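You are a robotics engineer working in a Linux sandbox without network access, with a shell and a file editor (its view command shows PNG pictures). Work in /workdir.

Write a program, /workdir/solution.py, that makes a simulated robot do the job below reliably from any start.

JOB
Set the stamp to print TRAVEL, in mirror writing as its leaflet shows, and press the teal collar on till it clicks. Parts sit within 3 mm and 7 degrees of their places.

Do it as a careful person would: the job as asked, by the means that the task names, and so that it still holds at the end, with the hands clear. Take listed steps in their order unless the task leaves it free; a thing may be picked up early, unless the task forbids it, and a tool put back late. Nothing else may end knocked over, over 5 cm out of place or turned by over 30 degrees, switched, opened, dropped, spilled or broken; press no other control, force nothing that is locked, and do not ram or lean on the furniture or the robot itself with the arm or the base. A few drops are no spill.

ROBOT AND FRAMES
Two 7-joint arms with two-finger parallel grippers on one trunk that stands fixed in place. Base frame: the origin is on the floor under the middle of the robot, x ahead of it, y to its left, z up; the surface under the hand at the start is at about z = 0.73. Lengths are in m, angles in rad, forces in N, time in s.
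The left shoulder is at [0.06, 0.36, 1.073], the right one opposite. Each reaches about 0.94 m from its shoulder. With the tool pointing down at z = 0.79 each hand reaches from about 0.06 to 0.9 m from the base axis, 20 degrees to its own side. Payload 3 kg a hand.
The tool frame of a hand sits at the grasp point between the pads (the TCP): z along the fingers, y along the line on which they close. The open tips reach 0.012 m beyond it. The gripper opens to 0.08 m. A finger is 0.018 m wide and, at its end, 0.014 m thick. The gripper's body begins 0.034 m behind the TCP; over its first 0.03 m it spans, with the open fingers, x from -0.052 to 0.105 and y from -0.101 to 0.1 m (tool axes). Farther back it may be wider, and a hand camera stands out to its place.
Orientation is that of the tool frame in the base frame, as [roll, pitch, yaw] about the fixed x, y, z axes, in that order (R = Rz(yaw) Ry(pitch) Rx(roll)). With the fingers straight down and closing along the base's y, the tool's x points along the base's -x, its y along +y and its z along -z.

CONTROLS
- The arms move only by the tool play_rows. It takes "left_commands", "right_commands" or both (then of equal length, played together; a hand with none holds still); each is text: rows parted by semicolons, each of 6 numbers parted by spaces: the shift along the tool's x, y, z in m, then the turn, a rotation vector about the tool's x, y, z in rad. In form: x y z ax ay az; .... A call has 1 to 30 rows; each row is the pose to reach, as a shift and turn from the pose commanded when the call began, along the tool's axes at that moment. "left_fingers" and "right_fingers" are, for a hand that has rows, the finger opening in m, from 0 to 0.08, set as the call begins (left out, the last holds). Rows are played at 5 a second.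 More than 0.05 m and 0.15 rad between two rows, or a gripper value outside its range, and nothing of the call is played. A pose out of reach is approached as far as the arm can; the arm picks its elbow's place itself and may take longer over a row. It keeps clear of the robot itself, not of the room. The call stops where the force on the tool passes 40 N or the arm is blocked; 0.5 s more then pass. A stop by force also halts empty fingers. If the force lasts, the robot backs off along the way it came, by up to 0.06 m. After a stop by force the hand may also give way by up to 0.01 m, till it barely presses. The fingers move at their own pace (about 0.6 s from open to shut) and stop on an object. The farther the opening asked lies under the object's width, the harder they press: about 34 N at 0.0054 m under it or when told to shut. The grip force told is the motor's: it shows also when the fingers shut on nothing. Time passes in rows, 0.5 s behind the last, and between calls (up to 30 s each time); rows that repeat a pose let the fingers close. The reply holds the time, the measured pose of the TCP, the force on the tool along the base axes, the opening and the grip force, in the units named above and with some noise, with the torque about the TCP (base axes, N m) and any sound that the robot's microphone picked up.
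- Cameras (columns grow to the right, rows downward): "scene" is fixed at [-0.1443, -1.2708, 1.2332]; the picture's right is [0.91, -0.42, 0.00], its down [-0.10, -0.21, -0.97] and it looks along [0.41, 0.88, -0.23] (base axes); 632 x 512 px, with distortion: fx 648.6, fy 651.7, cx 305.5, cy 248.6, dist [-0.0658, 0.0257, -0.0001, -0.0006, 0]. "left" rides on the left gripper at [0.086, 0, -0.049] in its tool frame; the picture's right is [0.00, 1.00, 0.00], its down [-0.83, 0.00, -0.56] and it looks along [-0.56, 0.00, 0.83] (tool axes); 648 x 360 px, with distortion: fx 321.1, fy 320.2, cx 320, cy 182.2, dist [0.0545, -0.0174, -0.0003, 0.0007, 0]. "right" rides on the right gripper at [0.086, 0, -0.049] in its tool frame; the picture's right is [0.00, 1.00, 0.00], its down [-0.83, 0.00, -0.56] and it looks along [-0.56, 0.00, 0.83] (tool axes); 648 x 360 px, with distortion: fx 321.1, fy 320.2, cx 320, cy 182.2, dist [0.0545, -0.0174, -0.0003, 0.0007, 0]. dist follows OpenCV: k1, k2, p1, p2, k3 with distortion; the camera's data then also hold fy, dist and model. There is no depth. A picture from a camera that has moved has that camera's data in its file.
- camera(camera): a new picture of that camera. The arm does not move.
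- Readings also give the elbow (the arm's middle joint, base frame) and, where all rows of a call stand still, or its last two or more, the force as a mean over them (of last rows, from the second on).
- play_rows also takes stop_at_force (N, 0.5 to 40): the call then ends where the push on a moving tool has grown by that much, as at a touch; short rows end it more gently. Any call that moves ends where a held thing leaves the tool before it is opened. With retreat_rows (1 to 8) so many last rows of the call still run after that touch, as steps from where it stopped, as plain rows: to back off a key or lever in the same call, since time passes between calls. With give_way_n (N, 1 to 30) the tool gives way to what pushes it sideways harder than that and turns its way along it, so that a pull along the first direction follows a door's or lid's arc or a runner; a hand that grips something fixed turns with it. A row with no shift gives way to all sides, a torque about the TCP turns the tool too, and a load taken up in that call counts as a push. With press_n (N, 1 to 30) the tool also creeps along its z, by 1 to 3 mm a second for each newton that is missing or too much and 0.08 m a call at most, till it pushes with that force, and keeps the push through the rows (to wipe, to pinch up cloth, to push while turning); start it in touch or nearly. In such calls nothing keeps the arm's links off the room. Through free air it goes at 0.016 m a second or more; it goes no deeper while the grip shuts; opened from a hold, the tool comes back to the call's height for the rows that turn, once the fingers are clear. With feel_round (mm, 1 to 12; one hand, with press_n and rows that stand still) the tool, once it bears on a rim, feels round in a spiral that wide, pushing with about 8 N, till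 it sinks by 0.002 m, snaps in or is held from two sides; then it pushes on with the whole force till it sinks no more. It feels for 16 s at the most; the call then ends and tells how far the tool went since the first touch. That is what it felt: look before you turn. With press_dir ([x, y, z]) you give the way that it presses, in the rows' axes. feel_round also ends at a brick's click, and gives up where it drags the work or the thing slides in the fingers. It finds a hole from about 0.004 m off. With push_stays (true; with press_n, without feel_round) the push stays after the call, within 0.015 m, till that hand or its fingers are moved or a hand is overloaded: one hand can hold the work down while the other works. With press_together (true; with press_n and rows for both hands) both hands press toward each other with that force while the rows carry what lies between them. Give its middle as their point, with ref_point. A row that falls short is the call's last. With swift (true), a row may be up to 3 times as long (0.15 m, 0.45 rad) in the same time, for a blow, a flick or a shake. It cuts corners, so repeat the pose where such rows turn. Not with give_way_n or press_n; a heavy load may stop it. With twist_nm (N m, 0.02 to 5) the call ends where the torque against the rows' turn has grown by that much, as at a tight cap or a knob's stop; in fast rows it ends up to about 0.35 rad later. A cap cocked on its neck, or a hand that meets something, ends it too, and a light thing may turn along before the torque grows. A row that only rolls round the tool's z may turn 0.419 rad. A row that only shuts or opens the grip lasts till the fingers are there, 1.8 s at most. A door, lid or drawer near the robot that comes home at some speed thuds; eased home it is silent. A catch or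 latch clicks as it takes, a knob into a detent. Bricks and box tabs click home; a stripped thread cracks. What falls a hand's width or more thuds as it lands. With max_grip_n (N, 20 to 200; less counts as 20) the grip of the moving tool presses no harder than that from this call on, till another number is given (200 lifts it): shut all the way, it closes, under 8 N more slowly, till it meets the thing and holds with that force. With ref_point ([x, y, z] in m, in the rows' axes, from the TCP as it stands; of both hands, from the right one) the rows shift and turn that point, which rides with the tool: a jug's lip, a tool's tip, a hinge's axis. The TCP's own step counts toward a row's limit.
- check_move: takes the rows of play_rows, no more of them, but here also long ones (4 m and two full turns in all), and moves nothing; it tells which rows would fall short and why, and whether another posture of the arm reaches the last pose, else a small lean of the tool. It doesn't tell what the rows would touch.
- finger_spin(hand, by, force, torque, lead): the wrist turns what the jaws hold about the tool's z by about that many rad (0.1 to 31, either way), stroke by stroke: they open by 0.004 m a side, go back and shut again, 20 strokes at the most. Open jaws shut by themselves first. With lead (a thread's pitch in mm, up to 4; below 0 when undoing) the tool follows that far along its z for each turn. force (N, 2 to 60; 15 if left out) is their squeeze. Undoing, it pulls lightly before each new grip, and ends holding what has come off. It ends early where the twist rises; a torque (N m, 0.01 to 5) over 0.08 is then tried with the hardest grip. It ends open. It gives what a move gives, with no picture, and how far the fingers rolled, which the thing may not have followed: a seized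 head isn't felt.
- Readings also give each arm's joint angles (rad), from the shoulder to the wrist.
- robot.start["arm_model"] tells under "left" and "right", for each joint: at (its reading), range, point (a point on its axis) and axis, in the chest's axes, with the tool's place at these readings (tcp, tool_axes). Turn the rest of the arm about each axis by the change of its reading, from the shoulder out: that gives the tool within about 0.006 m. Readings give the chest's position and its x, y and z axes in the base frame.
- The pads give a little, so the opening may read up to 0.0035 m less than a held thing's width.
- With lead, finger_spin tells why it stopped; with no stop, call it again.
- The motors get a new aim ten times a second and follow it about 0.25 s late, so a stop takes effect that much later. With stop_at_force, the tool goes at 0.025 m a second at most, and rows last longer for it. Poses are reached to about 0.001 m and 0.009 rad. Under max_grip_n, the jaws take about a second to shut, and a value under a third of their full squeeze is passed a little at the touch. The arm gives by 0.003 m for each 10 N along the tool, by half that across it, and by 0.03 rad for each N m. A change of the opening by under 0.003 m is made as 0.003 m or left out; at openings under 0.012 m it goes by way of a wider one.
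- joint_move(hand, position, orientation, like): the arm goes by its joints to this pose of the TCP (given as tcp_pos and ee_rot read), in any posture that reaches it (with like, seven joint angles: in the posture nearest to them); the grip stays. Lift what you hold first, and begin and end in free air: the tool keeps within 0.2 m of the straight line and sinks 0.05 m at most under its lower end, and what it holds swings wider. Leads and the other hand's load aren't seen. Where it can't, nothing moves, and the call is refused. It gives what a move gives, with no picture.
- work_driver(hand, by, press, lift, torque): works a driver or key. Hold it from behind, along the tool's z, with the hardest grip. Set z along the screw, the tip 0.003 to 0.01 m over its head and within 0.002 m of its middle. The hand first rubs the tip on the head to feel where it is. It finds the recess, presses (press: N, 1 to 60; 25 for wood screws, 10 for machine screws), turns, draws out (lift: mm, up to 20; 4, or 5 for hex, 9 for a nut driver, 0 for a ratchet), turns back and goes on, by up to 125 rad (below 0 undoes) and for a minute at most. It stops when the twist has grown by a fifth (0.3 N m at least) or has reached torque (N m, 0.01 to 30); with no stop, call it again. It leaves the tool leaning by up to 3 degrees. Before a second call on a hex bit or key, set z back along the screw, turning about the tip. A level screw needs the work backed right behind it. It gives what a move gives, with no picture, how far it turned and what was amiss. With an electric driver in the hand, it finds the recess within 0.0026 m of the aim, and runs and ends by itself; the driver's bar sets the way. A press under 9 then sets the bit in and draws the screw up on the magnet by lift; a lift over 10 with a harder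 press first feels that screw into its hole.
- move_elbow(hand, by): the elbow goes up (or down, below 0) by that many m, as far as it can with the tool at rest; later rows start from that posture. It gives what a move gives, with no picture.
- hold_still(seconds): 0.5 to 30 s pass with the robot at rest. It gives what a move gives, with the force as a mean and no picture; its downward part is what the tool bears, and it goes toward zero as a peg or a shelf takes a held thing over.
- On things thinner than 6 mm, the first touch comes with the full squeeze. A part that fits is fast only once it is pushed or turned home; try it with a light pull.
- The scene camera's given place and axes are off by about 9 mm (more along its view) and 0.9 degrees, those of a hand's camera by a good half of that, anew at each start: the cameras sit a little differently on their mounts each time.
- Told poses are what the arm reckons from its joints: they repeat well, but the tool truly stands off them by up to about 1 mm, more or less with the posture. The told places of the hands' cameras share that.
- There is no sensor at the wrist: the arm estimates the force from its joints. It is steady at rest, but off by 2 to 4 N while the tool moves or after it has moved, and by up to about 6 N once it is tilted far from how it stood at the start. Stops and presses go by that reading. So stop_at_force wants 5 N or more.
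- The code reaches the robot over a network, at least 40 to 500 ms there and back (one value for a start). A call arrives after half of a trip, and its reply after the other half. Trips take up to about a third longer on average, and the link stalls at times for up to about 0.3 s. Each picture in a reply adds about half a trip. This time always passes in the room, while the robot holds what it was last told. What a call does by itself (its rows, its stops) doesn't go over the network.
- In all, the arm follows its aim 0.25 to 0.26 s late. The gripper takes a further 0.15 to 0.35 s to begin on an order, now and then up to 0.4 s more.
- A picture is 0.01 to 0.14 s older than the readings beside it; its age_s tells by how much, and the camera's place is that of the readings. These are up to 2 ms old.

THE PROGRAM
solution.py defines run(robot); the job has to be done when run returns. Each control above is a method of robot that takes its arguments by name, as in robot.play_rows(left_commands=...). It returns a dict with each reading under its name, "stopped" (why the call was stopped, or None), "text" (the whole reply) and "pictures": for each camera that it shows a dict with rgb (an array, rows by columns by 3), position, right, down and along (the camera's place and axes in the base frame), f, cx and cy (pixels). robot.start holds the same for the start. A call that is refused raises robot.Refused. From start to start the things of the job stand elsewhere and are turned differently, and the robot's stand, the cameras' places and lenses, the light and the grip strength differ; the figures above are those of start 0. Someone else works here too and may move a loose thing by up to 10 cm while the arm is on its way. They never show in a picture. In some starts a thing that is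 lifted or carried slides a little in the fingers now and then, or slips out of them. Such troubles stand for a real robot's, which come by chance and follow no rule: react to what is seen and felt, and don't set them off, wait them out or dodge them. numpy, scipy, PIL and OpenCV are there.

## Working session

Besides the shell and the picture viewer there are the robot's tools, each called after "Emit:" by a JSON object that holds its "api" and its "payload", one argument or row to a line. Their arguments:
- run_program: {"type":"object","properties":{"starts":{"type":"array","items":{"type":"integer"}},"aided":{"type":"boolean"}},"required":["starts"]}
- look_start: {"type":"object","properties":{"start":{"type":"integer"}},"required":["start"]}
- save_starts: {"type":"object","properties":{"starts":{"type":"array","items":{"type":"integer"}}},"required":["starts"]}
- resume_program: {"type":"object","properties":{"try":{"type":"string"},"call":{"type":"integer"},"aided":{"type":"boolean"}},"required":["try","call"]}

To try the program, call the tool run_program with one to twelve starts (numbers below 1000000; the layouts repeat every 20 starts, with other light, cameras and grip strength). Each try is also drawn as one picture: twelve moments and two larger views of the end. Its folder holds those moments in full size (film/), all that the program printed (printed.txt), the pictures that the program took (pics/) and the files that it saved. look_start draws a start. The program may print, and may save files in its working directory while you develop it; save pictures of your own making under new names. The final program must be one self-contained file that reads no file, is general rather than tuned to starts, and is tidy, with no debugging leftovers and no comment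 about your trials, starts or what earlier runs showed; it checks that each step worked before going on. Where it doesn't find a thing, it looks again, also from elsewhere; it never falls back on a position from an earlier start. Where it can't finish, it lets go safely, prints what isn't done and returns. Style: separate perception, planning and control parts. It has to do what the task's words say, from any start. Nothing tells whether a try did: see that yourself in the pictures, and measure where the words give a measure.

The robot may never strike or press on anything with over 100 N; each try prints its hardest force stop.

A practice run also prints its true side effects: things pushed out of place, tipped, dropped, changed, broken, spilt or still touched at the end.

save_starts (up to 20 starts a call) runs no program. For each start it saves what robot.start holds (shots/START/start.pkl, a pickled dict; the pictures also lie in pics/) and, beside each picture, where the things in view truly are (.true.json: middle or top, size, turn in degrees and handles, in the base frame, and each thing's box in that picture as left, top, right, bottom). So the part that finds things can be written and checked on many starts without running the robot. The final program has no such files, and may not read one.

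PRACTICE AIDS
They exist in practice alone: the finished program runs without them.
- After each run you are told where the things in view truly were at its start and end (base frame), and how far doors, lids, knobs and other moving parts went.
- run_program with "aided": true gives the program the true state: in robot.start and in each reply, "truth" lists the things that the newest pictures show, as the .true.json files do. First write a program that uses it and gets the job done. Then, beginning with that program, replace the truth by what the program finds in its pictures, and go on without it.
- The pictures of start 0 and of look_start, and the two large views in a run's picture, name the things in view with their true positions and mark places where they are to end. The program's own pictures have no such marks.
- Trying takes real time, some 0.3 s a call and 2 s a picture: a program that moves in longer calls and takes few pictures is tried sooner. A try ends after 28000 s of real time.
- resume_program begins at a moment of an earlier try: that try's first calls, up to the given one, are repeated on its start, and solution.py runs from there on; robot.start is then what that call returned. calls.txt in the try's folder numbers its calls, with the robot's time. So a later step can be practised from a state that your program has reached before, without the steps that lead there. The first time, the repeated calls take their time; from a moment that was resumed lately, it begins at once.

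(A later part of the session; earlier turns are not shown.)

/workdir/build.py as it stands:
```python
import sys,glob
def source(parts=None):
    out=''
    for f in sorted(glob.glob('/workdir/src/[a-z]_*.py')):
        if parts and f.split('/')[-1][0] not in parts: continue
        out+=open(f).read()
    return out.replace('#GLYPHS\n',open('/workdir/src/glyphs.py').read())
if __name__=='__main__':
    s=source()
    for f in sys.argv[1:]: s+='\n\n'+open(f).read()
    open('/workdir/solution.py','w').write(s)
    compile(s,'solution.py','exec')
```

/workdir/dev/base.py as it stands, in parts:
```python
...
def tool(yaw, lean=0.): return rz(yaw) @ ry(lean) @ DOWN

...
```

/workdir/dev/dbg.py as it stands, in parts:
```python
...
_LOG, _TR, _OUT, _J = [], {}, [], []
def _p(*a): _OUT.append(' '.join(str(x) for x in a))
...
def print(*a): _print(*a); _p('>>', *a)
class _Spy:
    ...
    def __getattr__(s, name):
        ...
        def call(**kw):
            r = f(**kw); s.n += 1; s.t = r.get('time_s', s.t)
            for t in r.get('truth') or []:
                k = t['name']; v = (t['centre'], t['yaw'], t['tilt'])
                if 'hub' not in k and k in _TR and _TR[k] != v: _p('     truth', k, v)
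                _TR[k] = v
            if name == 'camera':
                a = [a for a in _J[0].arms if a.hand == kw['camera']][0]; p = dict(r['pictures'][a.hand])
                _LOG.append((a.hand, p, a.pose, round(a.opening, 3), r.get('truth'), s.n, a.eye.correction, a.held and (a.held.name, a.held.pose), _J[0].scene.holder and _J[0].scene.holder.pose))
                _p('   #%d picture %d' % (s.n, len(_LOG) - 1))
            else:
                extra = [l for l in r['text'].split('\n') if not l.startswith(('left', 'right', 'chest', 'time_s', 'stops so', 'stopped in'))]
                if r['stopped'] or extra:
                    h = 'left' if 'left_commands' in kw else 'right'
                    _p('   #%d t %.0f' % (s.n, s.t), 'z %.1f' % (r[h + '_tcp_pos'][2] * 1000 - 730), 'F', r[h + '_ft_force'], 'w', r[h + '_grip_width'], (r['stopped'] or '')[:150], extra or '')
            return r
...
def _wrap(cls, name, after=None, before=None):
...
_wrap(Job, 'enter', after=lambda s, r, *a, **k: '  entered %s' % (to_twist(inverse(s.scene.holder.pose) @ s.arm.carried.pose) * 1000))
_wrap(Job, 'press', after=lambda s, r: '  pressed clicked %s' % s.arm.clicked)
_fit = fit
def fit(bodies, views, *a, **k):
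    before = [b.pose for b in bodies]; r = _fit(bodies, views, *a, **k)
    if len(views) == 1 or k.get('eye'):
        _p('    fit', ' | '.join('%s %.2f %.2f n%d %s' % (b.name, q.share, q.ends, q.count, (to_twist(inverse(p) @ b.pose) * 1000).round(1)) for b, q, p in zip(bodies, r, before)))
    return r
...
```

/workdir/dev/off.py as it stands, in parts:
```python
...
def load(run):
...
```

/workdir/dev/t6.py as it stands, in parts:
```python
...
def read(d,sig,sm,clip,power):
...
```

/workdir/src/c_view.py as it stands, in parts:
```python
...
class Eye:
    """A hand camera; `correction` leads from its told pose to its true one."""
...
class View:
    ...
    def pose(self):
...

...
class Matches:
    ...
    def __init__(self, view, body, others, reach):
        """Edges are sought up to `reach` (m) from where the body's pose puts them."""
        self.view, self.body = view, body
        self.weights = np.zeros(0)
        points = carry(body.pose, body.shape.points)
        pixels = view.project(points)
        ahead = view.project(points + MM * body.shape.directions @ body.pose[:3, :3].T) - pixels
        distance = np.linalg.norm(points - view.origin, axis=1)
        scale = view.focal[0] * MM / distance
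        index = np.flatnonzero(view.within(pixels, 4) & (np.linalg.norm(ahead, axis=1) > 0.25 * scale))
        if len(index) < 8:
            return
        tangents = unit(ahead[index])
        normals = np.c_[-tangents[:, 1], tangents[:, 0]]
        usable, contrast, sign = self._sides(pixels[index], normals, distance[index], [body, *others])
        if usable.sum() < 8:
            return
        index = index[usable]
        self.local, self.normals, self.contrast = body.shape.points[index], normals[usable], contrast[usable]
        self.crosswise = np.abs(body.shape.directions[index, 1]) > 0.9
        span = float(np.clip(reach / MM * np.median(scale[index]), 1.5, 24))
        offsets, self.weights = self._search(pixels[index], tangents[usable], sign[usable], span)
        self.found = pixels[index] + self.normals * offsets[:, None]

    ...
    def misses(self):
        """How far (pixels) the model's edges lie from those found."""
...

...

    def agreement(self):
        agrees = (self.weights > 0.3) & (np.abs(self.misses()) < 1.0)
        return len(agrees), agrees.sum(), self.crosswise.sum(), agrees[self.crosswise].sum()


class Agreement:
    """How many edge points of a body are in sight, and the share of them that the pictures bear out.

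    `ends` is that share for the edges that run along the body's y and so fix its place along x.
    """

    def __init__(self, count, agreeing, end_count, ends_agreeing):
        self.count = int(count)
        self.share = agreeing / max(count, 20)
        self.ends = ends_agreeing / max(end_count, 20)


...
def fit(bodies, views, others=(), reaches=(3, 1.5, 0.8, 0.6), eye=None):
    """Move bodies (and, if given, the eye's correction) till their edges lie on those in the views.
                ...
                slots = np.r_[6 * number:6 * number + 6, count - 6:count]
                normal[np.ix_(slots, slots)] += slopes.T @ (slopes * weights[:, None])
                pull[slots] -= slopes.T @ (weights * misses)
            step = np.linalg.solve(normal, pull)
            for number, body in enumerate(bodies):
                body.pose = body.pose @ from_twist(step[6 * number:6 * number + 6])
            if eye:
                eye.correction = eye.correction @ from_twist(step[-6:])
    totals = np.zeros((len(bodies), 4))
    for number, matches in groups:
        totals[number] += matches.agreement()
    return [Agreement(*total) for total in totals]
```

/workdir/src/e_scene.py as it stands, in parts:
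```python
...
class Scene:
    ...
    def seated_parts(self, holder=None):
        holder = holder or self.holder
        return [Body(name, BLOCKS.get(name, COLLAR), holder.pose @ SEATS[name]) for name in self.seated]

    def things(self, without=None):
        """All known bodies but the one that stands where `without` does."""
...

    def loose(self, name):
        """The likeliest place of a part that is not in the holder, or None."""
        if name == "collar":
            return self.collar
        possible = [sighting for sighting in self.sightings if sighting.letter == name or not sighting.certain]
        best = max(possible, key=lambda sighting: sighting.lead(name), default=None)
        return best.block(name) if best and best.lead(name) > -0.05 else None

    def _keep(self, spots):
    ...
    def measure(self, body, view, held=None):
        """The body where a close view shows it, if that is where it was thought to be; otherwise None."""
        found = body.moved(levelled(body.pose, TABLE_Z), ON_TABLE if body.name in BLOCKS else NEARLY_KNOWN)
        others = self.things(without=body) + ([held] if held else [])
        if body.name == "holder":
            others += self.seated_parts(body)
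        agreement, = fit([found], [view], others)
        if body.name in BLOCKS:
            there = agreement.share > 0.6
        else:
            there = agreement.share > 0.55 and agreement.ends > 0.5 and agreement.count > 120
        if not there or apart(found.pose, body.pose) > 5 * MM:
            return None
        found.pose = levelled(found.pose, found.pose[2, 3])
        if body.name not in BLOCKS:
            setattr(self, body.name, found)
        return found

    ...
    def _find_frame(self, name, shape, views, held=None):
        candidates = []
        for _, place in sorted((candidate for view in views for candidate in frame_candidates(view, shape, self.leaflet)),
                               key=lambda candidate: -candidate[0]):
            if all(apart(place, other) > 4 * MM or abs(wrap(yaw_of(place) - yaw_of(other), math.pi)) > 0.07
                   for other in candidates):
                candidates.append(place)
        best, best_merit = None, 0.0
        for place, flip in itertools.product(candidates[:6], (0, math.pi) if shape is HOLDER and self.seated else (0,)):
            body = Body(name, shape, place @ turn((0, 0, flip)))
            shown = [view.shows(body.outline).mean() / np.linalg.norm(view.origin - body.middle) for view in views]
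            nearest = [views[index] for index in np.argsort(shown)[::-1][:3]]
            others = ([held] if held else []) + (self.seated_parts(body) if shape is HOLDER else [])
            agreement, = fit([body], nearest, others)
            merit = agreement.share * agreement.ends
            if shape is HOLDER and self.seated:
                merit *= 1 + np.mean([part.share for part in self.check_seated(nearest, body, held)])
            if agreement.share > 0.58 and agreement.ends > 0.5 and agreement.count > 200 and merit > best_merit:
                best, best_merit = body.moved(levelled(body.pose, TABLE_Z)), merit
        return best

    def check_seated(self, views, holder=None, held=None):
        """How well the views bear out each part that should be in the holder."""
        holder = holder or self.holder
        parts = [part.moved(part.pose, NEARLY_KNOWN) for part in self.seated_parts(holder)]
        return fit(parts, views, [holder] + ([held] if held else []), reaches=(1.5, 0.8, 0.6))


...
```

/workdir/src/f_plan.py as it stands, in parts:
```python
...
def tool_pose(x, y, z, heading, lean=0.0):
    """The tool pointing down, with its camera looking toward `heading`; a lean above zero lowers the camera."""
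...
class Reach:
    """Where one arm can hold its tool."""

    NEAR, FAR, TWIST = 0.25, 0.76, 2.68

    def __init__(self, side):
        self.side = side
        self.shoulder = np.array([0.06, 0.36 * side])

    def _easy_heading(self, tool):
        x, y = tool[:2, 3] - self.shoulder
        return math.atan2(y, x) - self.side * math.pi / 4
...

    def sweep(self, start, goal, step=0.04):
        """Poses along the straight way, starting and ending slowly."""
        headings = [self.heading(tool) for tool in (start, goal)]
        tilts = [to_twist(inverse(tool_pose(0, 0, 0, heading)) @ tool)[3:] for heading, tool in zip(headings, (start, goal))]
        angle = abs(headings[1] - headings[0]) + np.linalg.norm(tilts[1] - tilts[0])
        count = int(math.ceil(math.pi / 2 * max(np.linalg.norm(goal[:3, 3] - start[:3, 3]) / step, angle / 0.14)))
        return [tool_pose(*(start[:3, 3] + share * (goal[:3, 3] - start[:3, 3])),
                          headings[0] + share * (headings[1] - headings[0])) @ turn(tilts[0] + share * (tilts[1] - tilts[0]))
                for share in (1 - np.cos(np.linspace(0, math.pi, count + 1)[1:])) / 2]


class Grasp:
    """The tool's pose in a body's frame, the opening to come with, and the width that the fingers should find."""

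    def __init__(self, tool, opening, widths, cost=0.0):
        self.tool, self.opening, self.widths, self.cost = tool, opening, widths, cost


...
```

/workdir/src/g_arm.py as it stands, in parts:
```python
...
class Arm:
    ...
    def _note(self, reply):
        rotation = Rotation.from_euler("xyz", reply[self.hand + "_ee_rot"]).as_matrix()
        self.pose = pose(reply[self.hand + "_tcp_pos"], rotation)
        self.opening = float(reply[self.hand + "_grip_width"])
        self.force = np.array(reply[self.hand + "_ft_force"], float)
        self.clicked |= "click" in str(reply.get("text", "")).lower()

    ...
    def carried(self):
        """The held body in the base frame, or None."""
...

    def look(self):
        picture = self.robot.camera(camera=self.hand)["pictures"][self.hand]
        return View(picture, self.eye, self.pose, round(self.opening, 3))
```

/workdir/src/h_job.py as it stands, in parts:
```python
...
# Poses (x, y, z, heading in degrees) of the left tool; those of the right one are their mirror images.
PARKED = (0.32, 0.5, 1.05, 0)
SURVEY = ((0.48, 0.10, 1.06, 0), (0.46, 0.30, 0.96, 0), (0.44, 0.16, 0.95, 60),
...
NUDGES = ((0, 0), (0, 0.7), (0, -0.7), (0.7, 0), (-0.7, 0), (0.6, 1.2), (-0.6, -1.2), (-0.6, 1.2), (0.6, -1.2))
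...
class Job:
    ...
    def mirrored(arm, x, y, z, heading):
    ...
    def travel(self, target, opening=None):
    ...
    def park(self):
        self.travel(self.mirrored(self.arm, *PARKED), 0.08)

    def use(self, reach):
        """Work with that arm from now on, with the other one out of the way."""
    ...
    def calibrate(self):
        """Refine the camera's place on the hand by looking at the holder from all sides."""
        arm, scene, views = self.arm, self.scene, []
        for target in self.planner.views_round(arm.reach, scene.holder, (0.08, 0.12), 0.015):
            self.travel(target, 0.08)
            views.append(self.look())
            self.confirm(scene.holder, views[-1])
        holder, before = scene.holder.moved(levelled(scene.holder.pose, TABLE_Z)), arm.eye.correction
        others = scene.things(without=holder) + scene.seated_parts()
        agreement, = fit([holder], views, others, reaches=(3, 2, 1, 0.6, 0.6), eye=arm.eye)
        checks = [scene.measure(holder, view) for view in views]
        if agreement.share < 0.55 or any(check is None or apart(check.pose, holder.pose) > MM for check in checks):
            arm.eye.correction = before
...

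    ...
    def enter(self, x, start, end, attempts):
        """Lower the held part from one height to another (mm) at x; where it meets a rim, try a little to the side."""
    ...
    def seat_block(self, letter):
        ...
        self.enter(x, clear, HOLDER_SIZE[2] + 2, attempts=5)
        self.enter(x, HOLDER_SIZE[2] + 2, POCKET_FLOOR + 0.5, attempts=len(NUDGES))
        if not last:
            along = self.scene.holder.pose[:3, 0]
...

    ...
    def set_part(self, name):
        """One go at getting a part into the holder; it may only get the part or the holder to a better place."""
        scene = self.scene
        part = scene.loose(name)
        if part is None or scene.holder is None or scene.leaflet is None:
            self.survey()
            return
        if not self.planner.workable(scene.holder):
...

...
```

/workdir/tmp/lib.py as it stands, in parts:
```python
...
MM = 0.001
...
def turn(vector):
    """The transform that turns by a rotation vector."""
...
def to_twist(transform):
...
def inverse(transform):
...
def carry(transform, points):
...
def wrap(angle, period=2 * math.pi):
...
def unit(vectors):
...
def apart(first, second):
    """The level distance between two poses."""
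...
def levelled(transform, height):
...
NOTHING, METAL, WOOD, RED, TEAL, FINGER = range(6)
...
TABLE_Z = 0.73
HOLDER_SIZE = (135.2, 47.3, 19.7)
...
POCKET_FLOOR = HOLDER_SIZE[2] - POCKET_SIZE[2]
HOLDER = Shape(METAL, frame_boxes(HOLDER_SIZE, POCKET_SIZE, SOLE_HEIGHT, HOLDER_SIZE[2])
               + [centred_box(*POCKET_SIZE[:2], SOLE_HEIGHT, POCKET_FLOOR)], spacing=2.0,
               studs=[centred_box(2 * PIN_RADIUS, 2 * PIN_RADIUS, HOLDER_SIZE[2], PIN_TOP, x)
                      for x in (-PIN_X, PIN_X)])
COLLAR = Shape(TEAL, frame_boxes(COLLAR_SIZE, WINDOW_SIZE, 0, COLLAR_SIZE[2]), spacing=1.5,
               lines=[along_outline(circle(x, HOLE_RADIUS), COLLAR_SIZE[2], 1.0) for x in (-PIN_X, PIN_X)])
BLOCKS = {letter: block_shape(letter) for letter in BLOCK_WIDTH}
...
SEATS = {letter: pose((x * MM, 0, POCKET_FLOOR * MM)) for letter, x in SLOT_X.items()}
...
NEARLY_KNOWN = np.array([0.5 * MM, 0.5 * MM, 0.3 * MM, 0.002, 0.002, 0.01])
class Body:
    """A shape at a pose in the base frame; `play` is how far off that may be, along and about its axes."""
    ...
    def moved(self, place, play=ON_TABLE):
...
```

View /workdir/tmp/a.png

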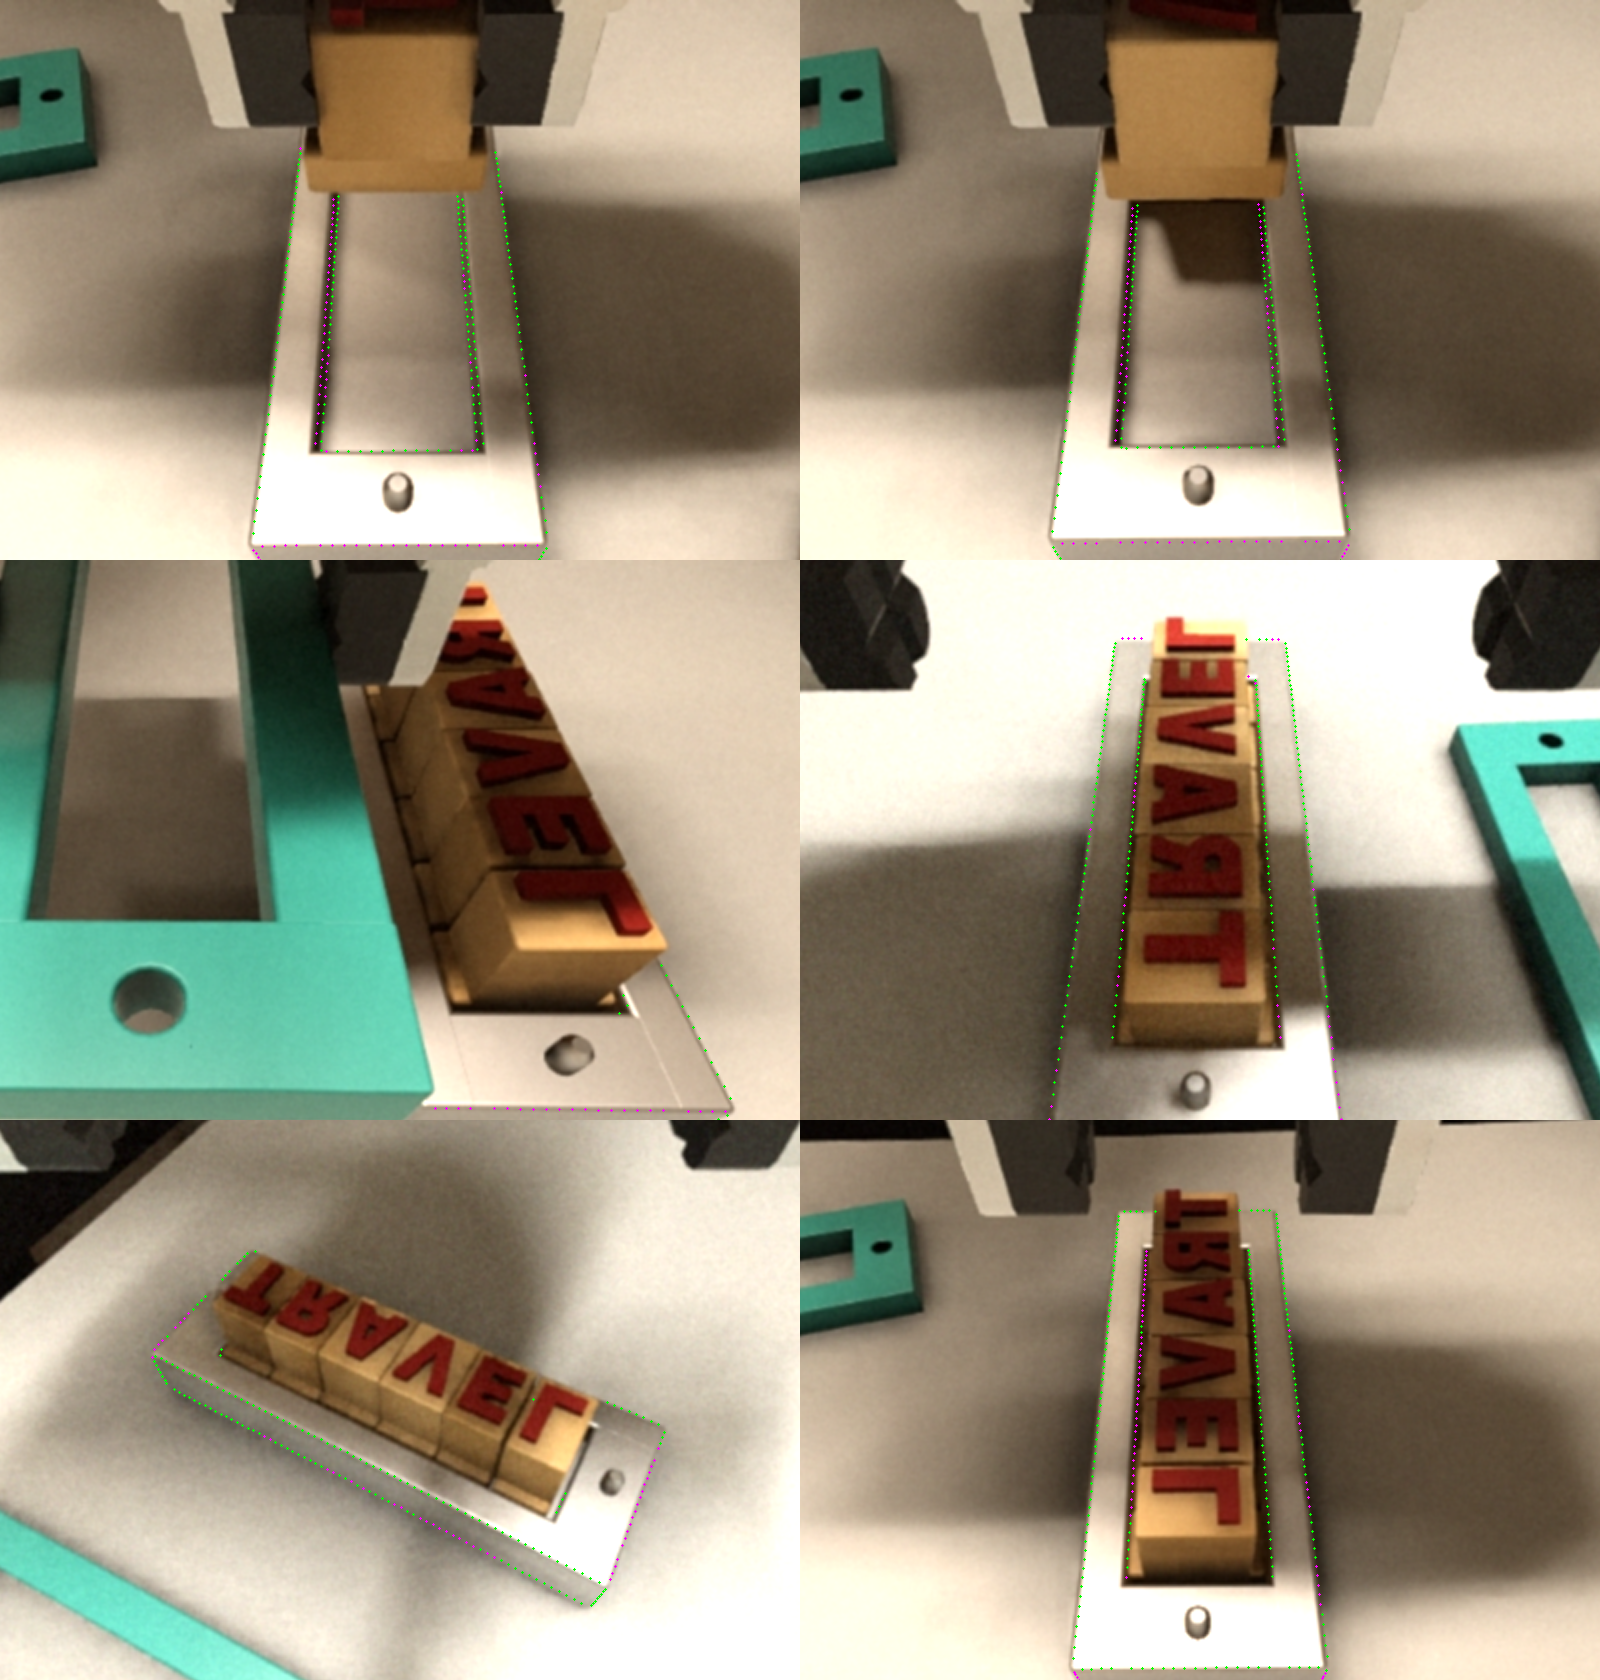

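```bash
cd /workdir && python3 - <<'E'
import re
def sub(f,a,b):
    s=open(f).read(); assert s.count(a)==1,(f,a,s.count(a)); open(f,'w').write(s.replace(a,b))
f='src/c_view.py'
sub(f,'''        self.crosswise = np.abs(body.shape.directions[index, 1]) > 0.9
''','''        self.crosswise = np.abs(body.shape.directions[index, 1]) > 0.9
        self.tolerance = np.maximum(1.0, 0.5 * scale[index])
''')
sub(f,'''    def agreement(self):
        agrees = (self.weights > 0.3) & (np.abs(self.misses()) < 1.0)
        return len(agrees), agrees.sum(), self.crosswise.sum(), agrees[self.crosswise].sum()
''','''    def agreement(self):
        agrees = (self.weights > 0.3) & (np.abs(self.misses()) < self.tolerance)
        kinds = (agrees, agrees[self.crosswise], agrees[self.contrast == RED])
        return Agreement([(kind.sum(), len(kind)) for kind in kinds])
''')
sub(f,'''    """How many edge points of a body are in sight, and the share of them that the pictures bear out.

    `ends` is that share for the edges that run along the body's y and so fix its place along x.
    """

    def __init__(self, count, agreeing, end_count, ends_agreeing):
        self.count = int(count)
        self.share = agreeing / max(count, 20)
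        self.ends = ends_agreeing / max(end_count, 20)
''','''    """How many edge points are in sight, and the share of them that the pictures bear out.

    `ends` is that share for the edges that run along a body's y and so fix its place along x,
    `letter` that for the outline of a block's letter.
    """

    def __init__(self, tally=((0, 0),) * 3):
        self.tally = np.array(tally)
        self.count = int(self.tally[0, 1])
        self.share, self.ends, self.letter = self.tally[:, 0] / np.maximum(self.tally[:, 1], 20)

    def __add__(self, other):
        return Agreement(self.tally + other.tally)
''')
sub(f,'''    totals = np.zeros((len(bodies), 4))
    for number, matches in groups:
        totals[number] += matches.agreement()
    return [Agreement(*total) for total in totals]
''','''    return [sum((matches.agreement() for _, matches in groups if matches.body is body), Agreement()) for body in bodies]
''')
E
cat > tmp/x.py <<'E'
import sys; sys.path.insert(0,'/workdir/dev')
from off import *
V,B,leaf,eyes,L=load('runs/009_start135')
rng=np.random.default_rng(0)
for i,seated in ((12,''),(17,''),(18,'T'),(20,'T'),(28,'TR'),(34,'TRA'),(38,'TRA'),(44,'TRAVE'),(47,'TRAVEL'),(68,'TRAVEL'),(73,'TRAVEL'),(45,'TRAVEL')):
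    e=L[i];v=V[i];v.eye=Eye();v.eye.correction=e[6]
    row=[]
    for d in ((0,0),(6,0),(-6,0),(16,0),(-16,0),(35,0),(-35,0),(0,9),(20,9),(0,30)):
        h=Body('holder',HOLDER,levelled(e[8],TABLE_Z)@pose((d[0]*MM,d[1]*MM,0)),NEARLY_KNOWN)
        parts=[Body(l,BLOCKS[l],h.pose@SEATS[l],NEARLY_KNOWN) for l in seated]
        others=[Body(e[7][0],BLOCKS.get(e[7][0],COLLAR),v.tool@e[7][1])] if e[7] else []
        a=fit([h]+parts,[v],others);t=sum(a,Agreement())
        row.append('%.2f/%.2f'%(t.share,t.ends)+('(%d; %.2f/%.2f; %s)'%(t.count,a[0].share,a[0].ends,' '.join('%.2f:%d'%(q.letter,q.tally[2,1]) for q in a[1:])) if d==(0,0) else '/%.1f'%t.letter))
    print(i,row[0],'\n     ',' '.join(row[1:]))
E
python3 tmp/x.py
```

```text
12 0.96/0.98(466; 0.96/0.98; ) 
      0.79/0.42/0.0 0.78/0.38/0.0 0.69/0.35/0.0 0.70/0.28/0.0 0.59/0.08/0.0 0.55/0.03/0.0 0.45/0.75/0.0 0.29/0.06/0.0 0.19/0.23/0.0
17 0.84/0.97(305; 0.84/0.97; ) 
      0.70/0.47/0.0 0.66/0.41/0.0 0.68/0.34/0.0 0.58/0.24/0.0 0.56/0.05/0.0 0.53/0.00/0.0 0.44/0.78/0.0 0.35/0.24/0.0 0.16/0.17/0.0
18 0.72/0.62(594; 0.75/0.69; 0.90:60) 
      0.59/0.25/0.3 0.55/0.22/0.2 0.44/0.14/0.0 0.45/0.15/0.0 0.36/0.10/0.0 0.32/0.00/0.0 0.34/0.41/0.1 0.24/0.04/0.0 0.14/0.16/0.0
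20 0.82/0.85(388; 0.87/0.70; 0.98:51) 
      0.65/0.49/0.2 0.64/0.31/0.1 0.50/0.05/0.0 0.55/0.18/0.0 0.49/0.02/0.0 0.52/0.43/0.0 0.30/0.38/0.1 0.18/0.01/0.0 0.10/0.09/0.0
28 0.78/0.62(293; 0.78/0.62; 0.00:0 0.00:0) 
      0.68/0.43/0.0 0.58/0.33/0.0 0.66/0.33/0.0 0.48/0.16/0.0 0.55/0.10/0.0 0.39/0.00/0.0 0.36/0.50/0.0 0.35/0.24/0.0 0.18/0.24/0.0
34 0.68/0.72(726; 0.72/0.63; 0.96:56 1.00:52 0.89:56) 
      0.48/0.12/0.2 0.45/0.16/0.2 0.43/0.17/0.3 0.41/0.22/0.3 0.32/0.08/0.1 0.24/0.06/0.1 0.26/0.33/0.2 0.19/0.11/0.1 0.12/0.13/0.0
38 0.71/0.81(481; 0.80/0.52; 0.96:51 1.00:65 1.00:22) 
      0.44/0.21/0.2 0.54/0.30/0.2 0.41/0.17/0.3 0.56/0.29/0.3 0.36/0.09/0.0 0.67/0.42/0.0 0.29/0.35/0.2 0.17/0.05/0.0 0.09/0.07/0.0
44 0.71/0.94(473; 0.81/0.95; 0.00:0 0.00:0 0.00:0 0.61:36 0.97:70) 
      0.42/0.25/0.3 0.39/0.16/0.2 0.46/0.29/0.5 0.36/0.22/0.2 0.52/0.45/0.0 0.30/0.14/0.2 0.27/0.55/0.1 0.21/0.16/0.1 0.08/0.10/0.0
47 0.80/0.83(403; 0.67/0.54; 0.00:0 0.85:20 0.83:47 0.85:54 0.78:55 0.85:54) 
      0.36/0.17/0.1 0.31/0.13/0.1 0.44/0.36/0.3 0.35/0.25/0.3 0.41/0.37/0.3 0.21/0.10/0.1 0.20/0.32/0.1 0.20/0.22/0.2 0.12/0.13/0.0
68 0.78/0.93(939; 0.87/0.83; 1.00:52 0.95:66 0.98:56 0.93:56 0.97:79 0.96:55) 
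      0.46/0.18/0.2 0.45/0.11/0.2 0.44/0.30/0.4 0.46/0.29/0.4 0.30/0.16/0.2 0.40/0.29/0.3 0.18/0.21/0.1 0.12/0.02/0.0 0.07/0.05/0.0
73 0.89/0.90(729; 0.84/0.74; 0.83:54 0.98:59 0.98:56 0.98:49 0.98:55 1.00:46) 
      0.37/0.05/0.2 0.34/0.06/0.2 0.46/0.31/0.4 0.45/0.29/0.3 0.35/0.25/0.2 0.29/0.12/0.2 0.26/0.34/0.1 0.17/0.12/0.1 0.07/0.07/0.0
45 0.73/0.98(912; 0.80/1.00; 0.98:59 1.00:51 0.93:56 0.97:58 0.99:70 1.00:48) 
      0.39/0.10/0.2 0.37/0.08/0.2 0.42/0.28/0.4 0.41/0.33/0.4 0.31/0.23/0.3 0.27/0.19/0.3 0.24/0.37/0.2 0.12/0.11/0.0 0.08/0.09/0.0
```

```bash
cd /workdir && cat > tmp/ed.py <<'E'
def sub(f,a,b):
    f='/workdir/src/'+f if '/' not in f else f
    s=open(f).read(); assert s.count(a)==1,(f,a,s.count(a)); open(f,'w').write(s.replace(a,b))
def between(f,a,b,new):
    f='/workdir/src/'+f if '/' not in f else f
    s=open(f).read(); assert s.count(a)==1,(f,a,s.count(a)); i=s.index(a); j=len(s) if b is None else s.index(b,i+len(a)); open(f,'w').write(s[:i]+new+s[j:])
E
python3 - <<'E'
import sys; sys.path.insert(0,'/workdir/tmp')
from ed import *
between('e_scene.py','''        if body.name == "holder":
            others += self.seated_parts(body)''','''        found.pose = levelled(found.pose, found.pose[2, 3])''','''        parts = self.seated_parts(body) if body.name == "holder" else []
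        agreement = sum(fit([found, *parts], [view], others), Agreement())
        if agreement.merit < 0.38 or agreement.count < 80 or apart(found.pose, body.pose) > 5 * MM:
            return None
''')
sub('e_scene.py','''BLOCKS.get(name, COLLAR), holder.pose @ SEATS[name]) for name in self.seated]''','''BLOCKS.get(name, COLLAR), holder.pose @ SEATS[name], NEARLY_KNOWN) for name in self.seated]''')
between('e_scene.py','''            others = ([held] if held else []) + (self.seated_parts(body) if shape is HOLDER else [])''','''        return best
''','''            agreement, = fit([body], nearest, [held] if held else [])
            if shape is HOLDER and self.seated:
                agreement = sum(fit([body, *self.seated_parts(body)], nearest, [held] if held else []), Agreement())
            if agreement.merit > best_merit and agreement.count > 200:
                best, best_merit = body.moved(levelled(body.pose, TABLE_Z)), agreement.merit
''')
sub('e_scene.py','best, best_merit = None, 0.0','best, best_merit = None, 0.38')
sub('e_scene.py','''        parts = [part.moved(part.pose, NEARLY_KNOWN) for part in self.seated_parts(holder)]
        return fit(parts,''','''        return fit(self.seated_parts(holder),''')
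sub('c_view.py','''        self.share, self.ends, self.letter = self.tally[:, 0] / np.maximum(self.tally[:, 1], 20)
''','''        self.share, self.ends, self.letter = self.tally[:, 0] / np.maximum(self.tally[:, 1], 20)
        self.merit = self.share * self.ends
''')
f='f_plan.py'
sub(f,'NEAR, FAR, TWIST = 0.25, 0.76, 2.68','NEAR, EASY, FAR, TWIST = 0.3, 0.38, 0.76, 2.68')
between(f,'''    def sweep(self, start, goal, step=0.04):''','''class Grasp:''','''    def posture(self, tool):
        """The joint angles that put the tool there with the elbow straight up."""
        upper, fore, crook = 0.327, 0.393, 0.255
        x, y = tool[:2, 3] - self.shoulder
        bearing, out, up = math.atan2(y, x), math.hypot(x, y) - 0.088, tool[2, 3] + 0.207 - 1.073
        span = math.hypot(out, up)
        shoulder = math.atan2(out, up) - math.acos((upper ** 2 + span ** 2 - fore ** 2) / (2 * upper * span)) - crook
        elbow = math.pi + 0.467 - math.acos((upper ** 2 + fore ** 2 - span ** 2) / (2 * upper * fore))
        return [-self.side * bearing, shoulder, 0.0, elbow, 0.0, math.pi - shoulder - elbow,
                self.side * (self.heading(tool) - bearing)]

    def sweep(self, start, goal, step=0.04):
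        """Poses along the way, starting and ending slowly. It is straight, but for keeping off the shoulder."""
        ends = (start, goal)
        headings = [self.heading(tool) for tool in ends]
        tilts = [to_twist(inverse(tool_pose(0, 0, 0, heading)) @ tool)[3:] for heading, tool in zip(headings, ends)]
        angle = abs(headings[1] - headings[0]) + np.linalg.norm(tilts[1] - tilts[0])
        count = int(math.ceil(math.pi / 2 * max(np.linalg.norm(goal[:3, 3] - start[:3, 3]) / step, angle / 0.14)))
        least = min(self.EASY, *(np.linalg.norm(tool[:2, 3] - self.shoulder) for tool in ends))
        poses = []
        for share in (1 - np.cos(np.linspace(0, math.pi, count + 1)[1:])) / 2:
            place, heading, tilt = (first + share * (last - first) for first, last in
                                    ([tool[:3, 3] for tool in ends], headings, tilts))
            outward = place[:2] - self.shoulder
            place[:2] += unit(outward) * max(0.0, least - np.linalg.norm(outward))
            poses.append(tool_pose(*place, heading) @ turn(tilt))
        return poses


''')
f='g_arm.py'
sub(f,'''        self.clicked |=''','''        self.swung = abs(reply[self.hand + "_joint angles"][2]) > 0.7
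        self.clicked |=''')
sub(f,'''    def look(self):''','''    def straighten(self):
        """Bring the elbow, which wanders in the course of many moves, back up."""
        reply = self.robot.joint_move(hand=self.hand, position=self.aim[:3, 3].tolist(),
                                      orientation=Rotation.from_matrix(self.aim[:3, :3]).as_euler("xyz").tolist(),
                                      like=self.reach.posture(self.aim))
        self._note(reply)
        if reply["stopped"]:
            self.aim = self.pose

    def look(self):''')
f='h_job.py'
sub(f,'PARKED = (0.32, 0.5, 1.05, 0)','PARKED = (0.42, 0.5, 1.08, -90)')
sub(f,'''        self.travel(self.mirrored(self.arm, *PARKED), 0.08)
''','''        self.travel(self.mirrored(self.arm, *PARKED), 0.08)
        self.arm.straighten()
''')
sub(f,'''        scene = self.scene
        part = scene.loose(name)
''','''        scene = self.scene
        if self.arm.swung:
            self.park()
        part = scene.loose(name)
''')
sub(f,'''        self.enter(x, HOLDER_SIZE[2] + 2, POCKET_FLOOR + 0.5, attempts=len(NUDGES))
''','''        self.enter(x, HOLDER_SIZE[2] + 2, POCKET_FLOOR + 0.5, attempts=len(NUDGES))
''')
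sub(f,'''        holder, before = scene.holder.moved(levelled(scene.holder.pose, TABLE_Z)), arm.eye.correction
        others = scene.things(without=holder) + scene.seated_parts()
        agreement, = fit([holder], views, others, reaches=(3, 2, 1, 0.6, 0.6), eye=arm.eye)
''','''        holder, before = scene.holder.moved(levelled(scene.holder.pose, TABLE_Z)), arm.eye.correction
        agreement = sum(fit([holder, *scene.seated_parts()], views, scene.things(without=holder),
                            reaches=(3, 2, 1, 0.6, 0.6), eye=arm.eye), Agreement())
''')
f='/workdir/dev/dbg.py'
between(f,"            for t in r.get('truth') or []:","            if name == 'camera':",'''            arm = _J[0].arm
            for t in r.get('truth') or []:
                k = t['name']; c = np.array(t['centre']); v = (t['centre'], t['yaw'], t['tilt'])
                if 'hub' in k: continue
                short = k[7].upper() if k.startswith('letter') else k.split()[-1]
                if arm.held and arm.held.name == short:
                    T = pose(r[arm.hand + '_tcp_pos'], Rotation.from_euler('xyz', r[arm.hand + '_ee_rot']).as_matrix())
                    rel = carry(inverse(T), c) * 1000; old = _TR.get('rel')
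                    if old is None or old[0] is not arm.grasp or np.abs(rel - old[1]).max() > 1.6 or abs(t['tilt'] - old[2]) > 2:
                        _p('     #%d t %.0f in hand' % (s.n, s.t), short, rel.round(1), 'tilt', t['tilt']); _TR['rel'] = (arm.grasp, rel, t['tilt'])
                    _TR[k] = None
                elif k not in _TR: _TR[k] = v
                elif _TR[k] is None or np.abs(c - _TR[k][0]).max() > 0.0015 or abs(wrap(v[1] - _TR[k][1], 360)) > 2 or abs(v[2] - _TR[k][2]) > 2:
                    _p('     #%d t %.0f truth' % (s.n, s.t), short, v); _TR[k] = v
            if name != 'camera' and max(abs(r[h + '_joint angles'][2]) for h in ('left', 'right')) > 1.0: _p('     q3', [r[h + '_joint angles'][2] for h in ('left', 'right')], r['left_elbow'], r['right_elbow'])
            if name == 'joint_move': _p('   joint move', np.array(r[kw['hand'] + '_joint angles']), np.array(kw['like']))
''')
sub(f,"_p('   #%d picture %d' % (s.n, len(_LOG) - 1))","_TR['pic'] = '#%d p%d' % (s.n, len(_LOG) - 1)")
sub(f,"_p('    fit', ' | '.join('%s %.2f %.2f n%d %s' % (b.name, q.share, q.ends, q.count, (to_twist(inverse(p) @ b.pose) * 1000).round(1)) for b, q, p in zip(bodies, r, before)))",
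 "_p('    fit', _TR.get('pic'), 'm %.2f' % sum(r, Agreement()).merit, ' | '.join('%s %.2f %.2f n%d %s' % (b.name, q.share, q.ends, q.count, (to_twist(inverse(p) @ b.pose) * 1000).round(1)) if b is bodies[0] else '%s %.2f' % (b.name, q.letter) for b, q, p in zip(bodies, r, before)))")
sub(f,"if r['stopped'] or extra:","if r['stopped'] or extra or _TR.get('loud'):")
sub(f,"(r['stopped'] or '')[:150]","(r['stopped'] or '')[:75]")
sub(f,"_wrap(Job, 'press', after=lambda s, r: '  pressed clicked %s' % s.arm.clicked)","_wrap(Job, 'press', before=lambda s: _TR.update(loud=1) or '  press', after=lambda s, r: _TR.update(loud=0) or '  pressed clicked %s, %s' % (s.arm.clicked, to_twist(inverse(s.scene.holder.pose) @ s.arm.carried.pose) * 1000))")
E
python3 build.py dev/dbg.py; cat > tmp/x.py <<'E'
import sys; sys.path.insert(0,'/workdir/dev')
from off import *
print(np.array(Reach(1).posture(tool_pose(0.3809,0.5114,0.993,0))), [-0.452, -0.49, 0.014, 2.78, 0.009, 0.852, -0.447])
print(np.array(Reach(-1).posture(tool_pose(0.4078,0.0466,1.053,0))), [0.773, -0.019, 0.087, 2.14, 0.009, 1.021, 0.86])
E
python3 tmp/x.py; timeout 500 python3 dev/t11.py 2>&1 | cut -c1-200 | tail -22
```

```text
[-0.44 -0.49  0.    2.78  0.    0.85 -0.44] [-0.452, -0.49, 0.014, 2.78, 0.009, 0.852, -0.447]
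[ 0.86 -0.02  0.    2.14  0.    1.02  0.86] [0.773, -0.019, 0.087, 2.14, 0.009, 1.021, 0.86]
0 Tl [R L c0.0 21mm 45d] Rl Al Vl El Ll cl 0.1s
1 Tr Rl Ar Vr Er Lr cr 0.0s
2 [T L c5.8 62mm 0d] Tl Rl [A L c1.0 45mm 45d] Al Vl El Ll cl 0.1s
3 Tr [R R c0.0 15mm 45d] Rr Ar Vl El Ll cl 0.1s
4 Tl Rl [A L c0.0 45mm 45d] Al Vl El Ll cl 0.1s
5 Tl Rl Al Vl El [L R c0.0 30mm 45d] Lr cr 0.1s
6 Tl Rl [A L c0.0 21mm 45d] Al Vl Er Lr cr 0.1s
7 Tl Rl Al Vl El Ll cl 0.0s
8 [T L c0.0 34mm 90d] Tl Rl Ar Vl El Ll cl 0.1s
9 Tr Rr Ar Vr [E L c0.0 21mm 45d] El Ll cl 0.1s
10 Tl Rl Ar [V R c0.0 15mm 45d] Vr Er [L R c0.0 0mm 45d] Lr cr 0.1s
11 [T L c0.0 42mm 90d] Tl Rl [A L c0.0 34mm 45d] Al Vl El Ll cl 0.1s
12 Tl Rl Al Vl El Ll cl 0.0s
13 Tl Rl Ar Vl El Ll cl 0.0s
14 Tr Rr Ar Vr Er Lr cr 0.0s
15 Tr Rr Ar [V R c0.0 47mm 0d] Vr Er Lr cr 0.1s
16 Tr Rr Ar Vr [E L c0.0 106mm 0d] El Lr cr 0.1s
17 Tr Rr Ar Vr Er Lr cr 0.0s
18 [holder R c1.0 45mm 0d] Tr Rr [A L c0.0 128mm 0d] Al [V L c0.0 15mm 45d] Vl [E L c0.0 15mm 45d] El Ll cl 0.3s
19 Tr [R R c1.0 15mm 45d] Rr Ar Vr Er Lr cr 0.1s
```

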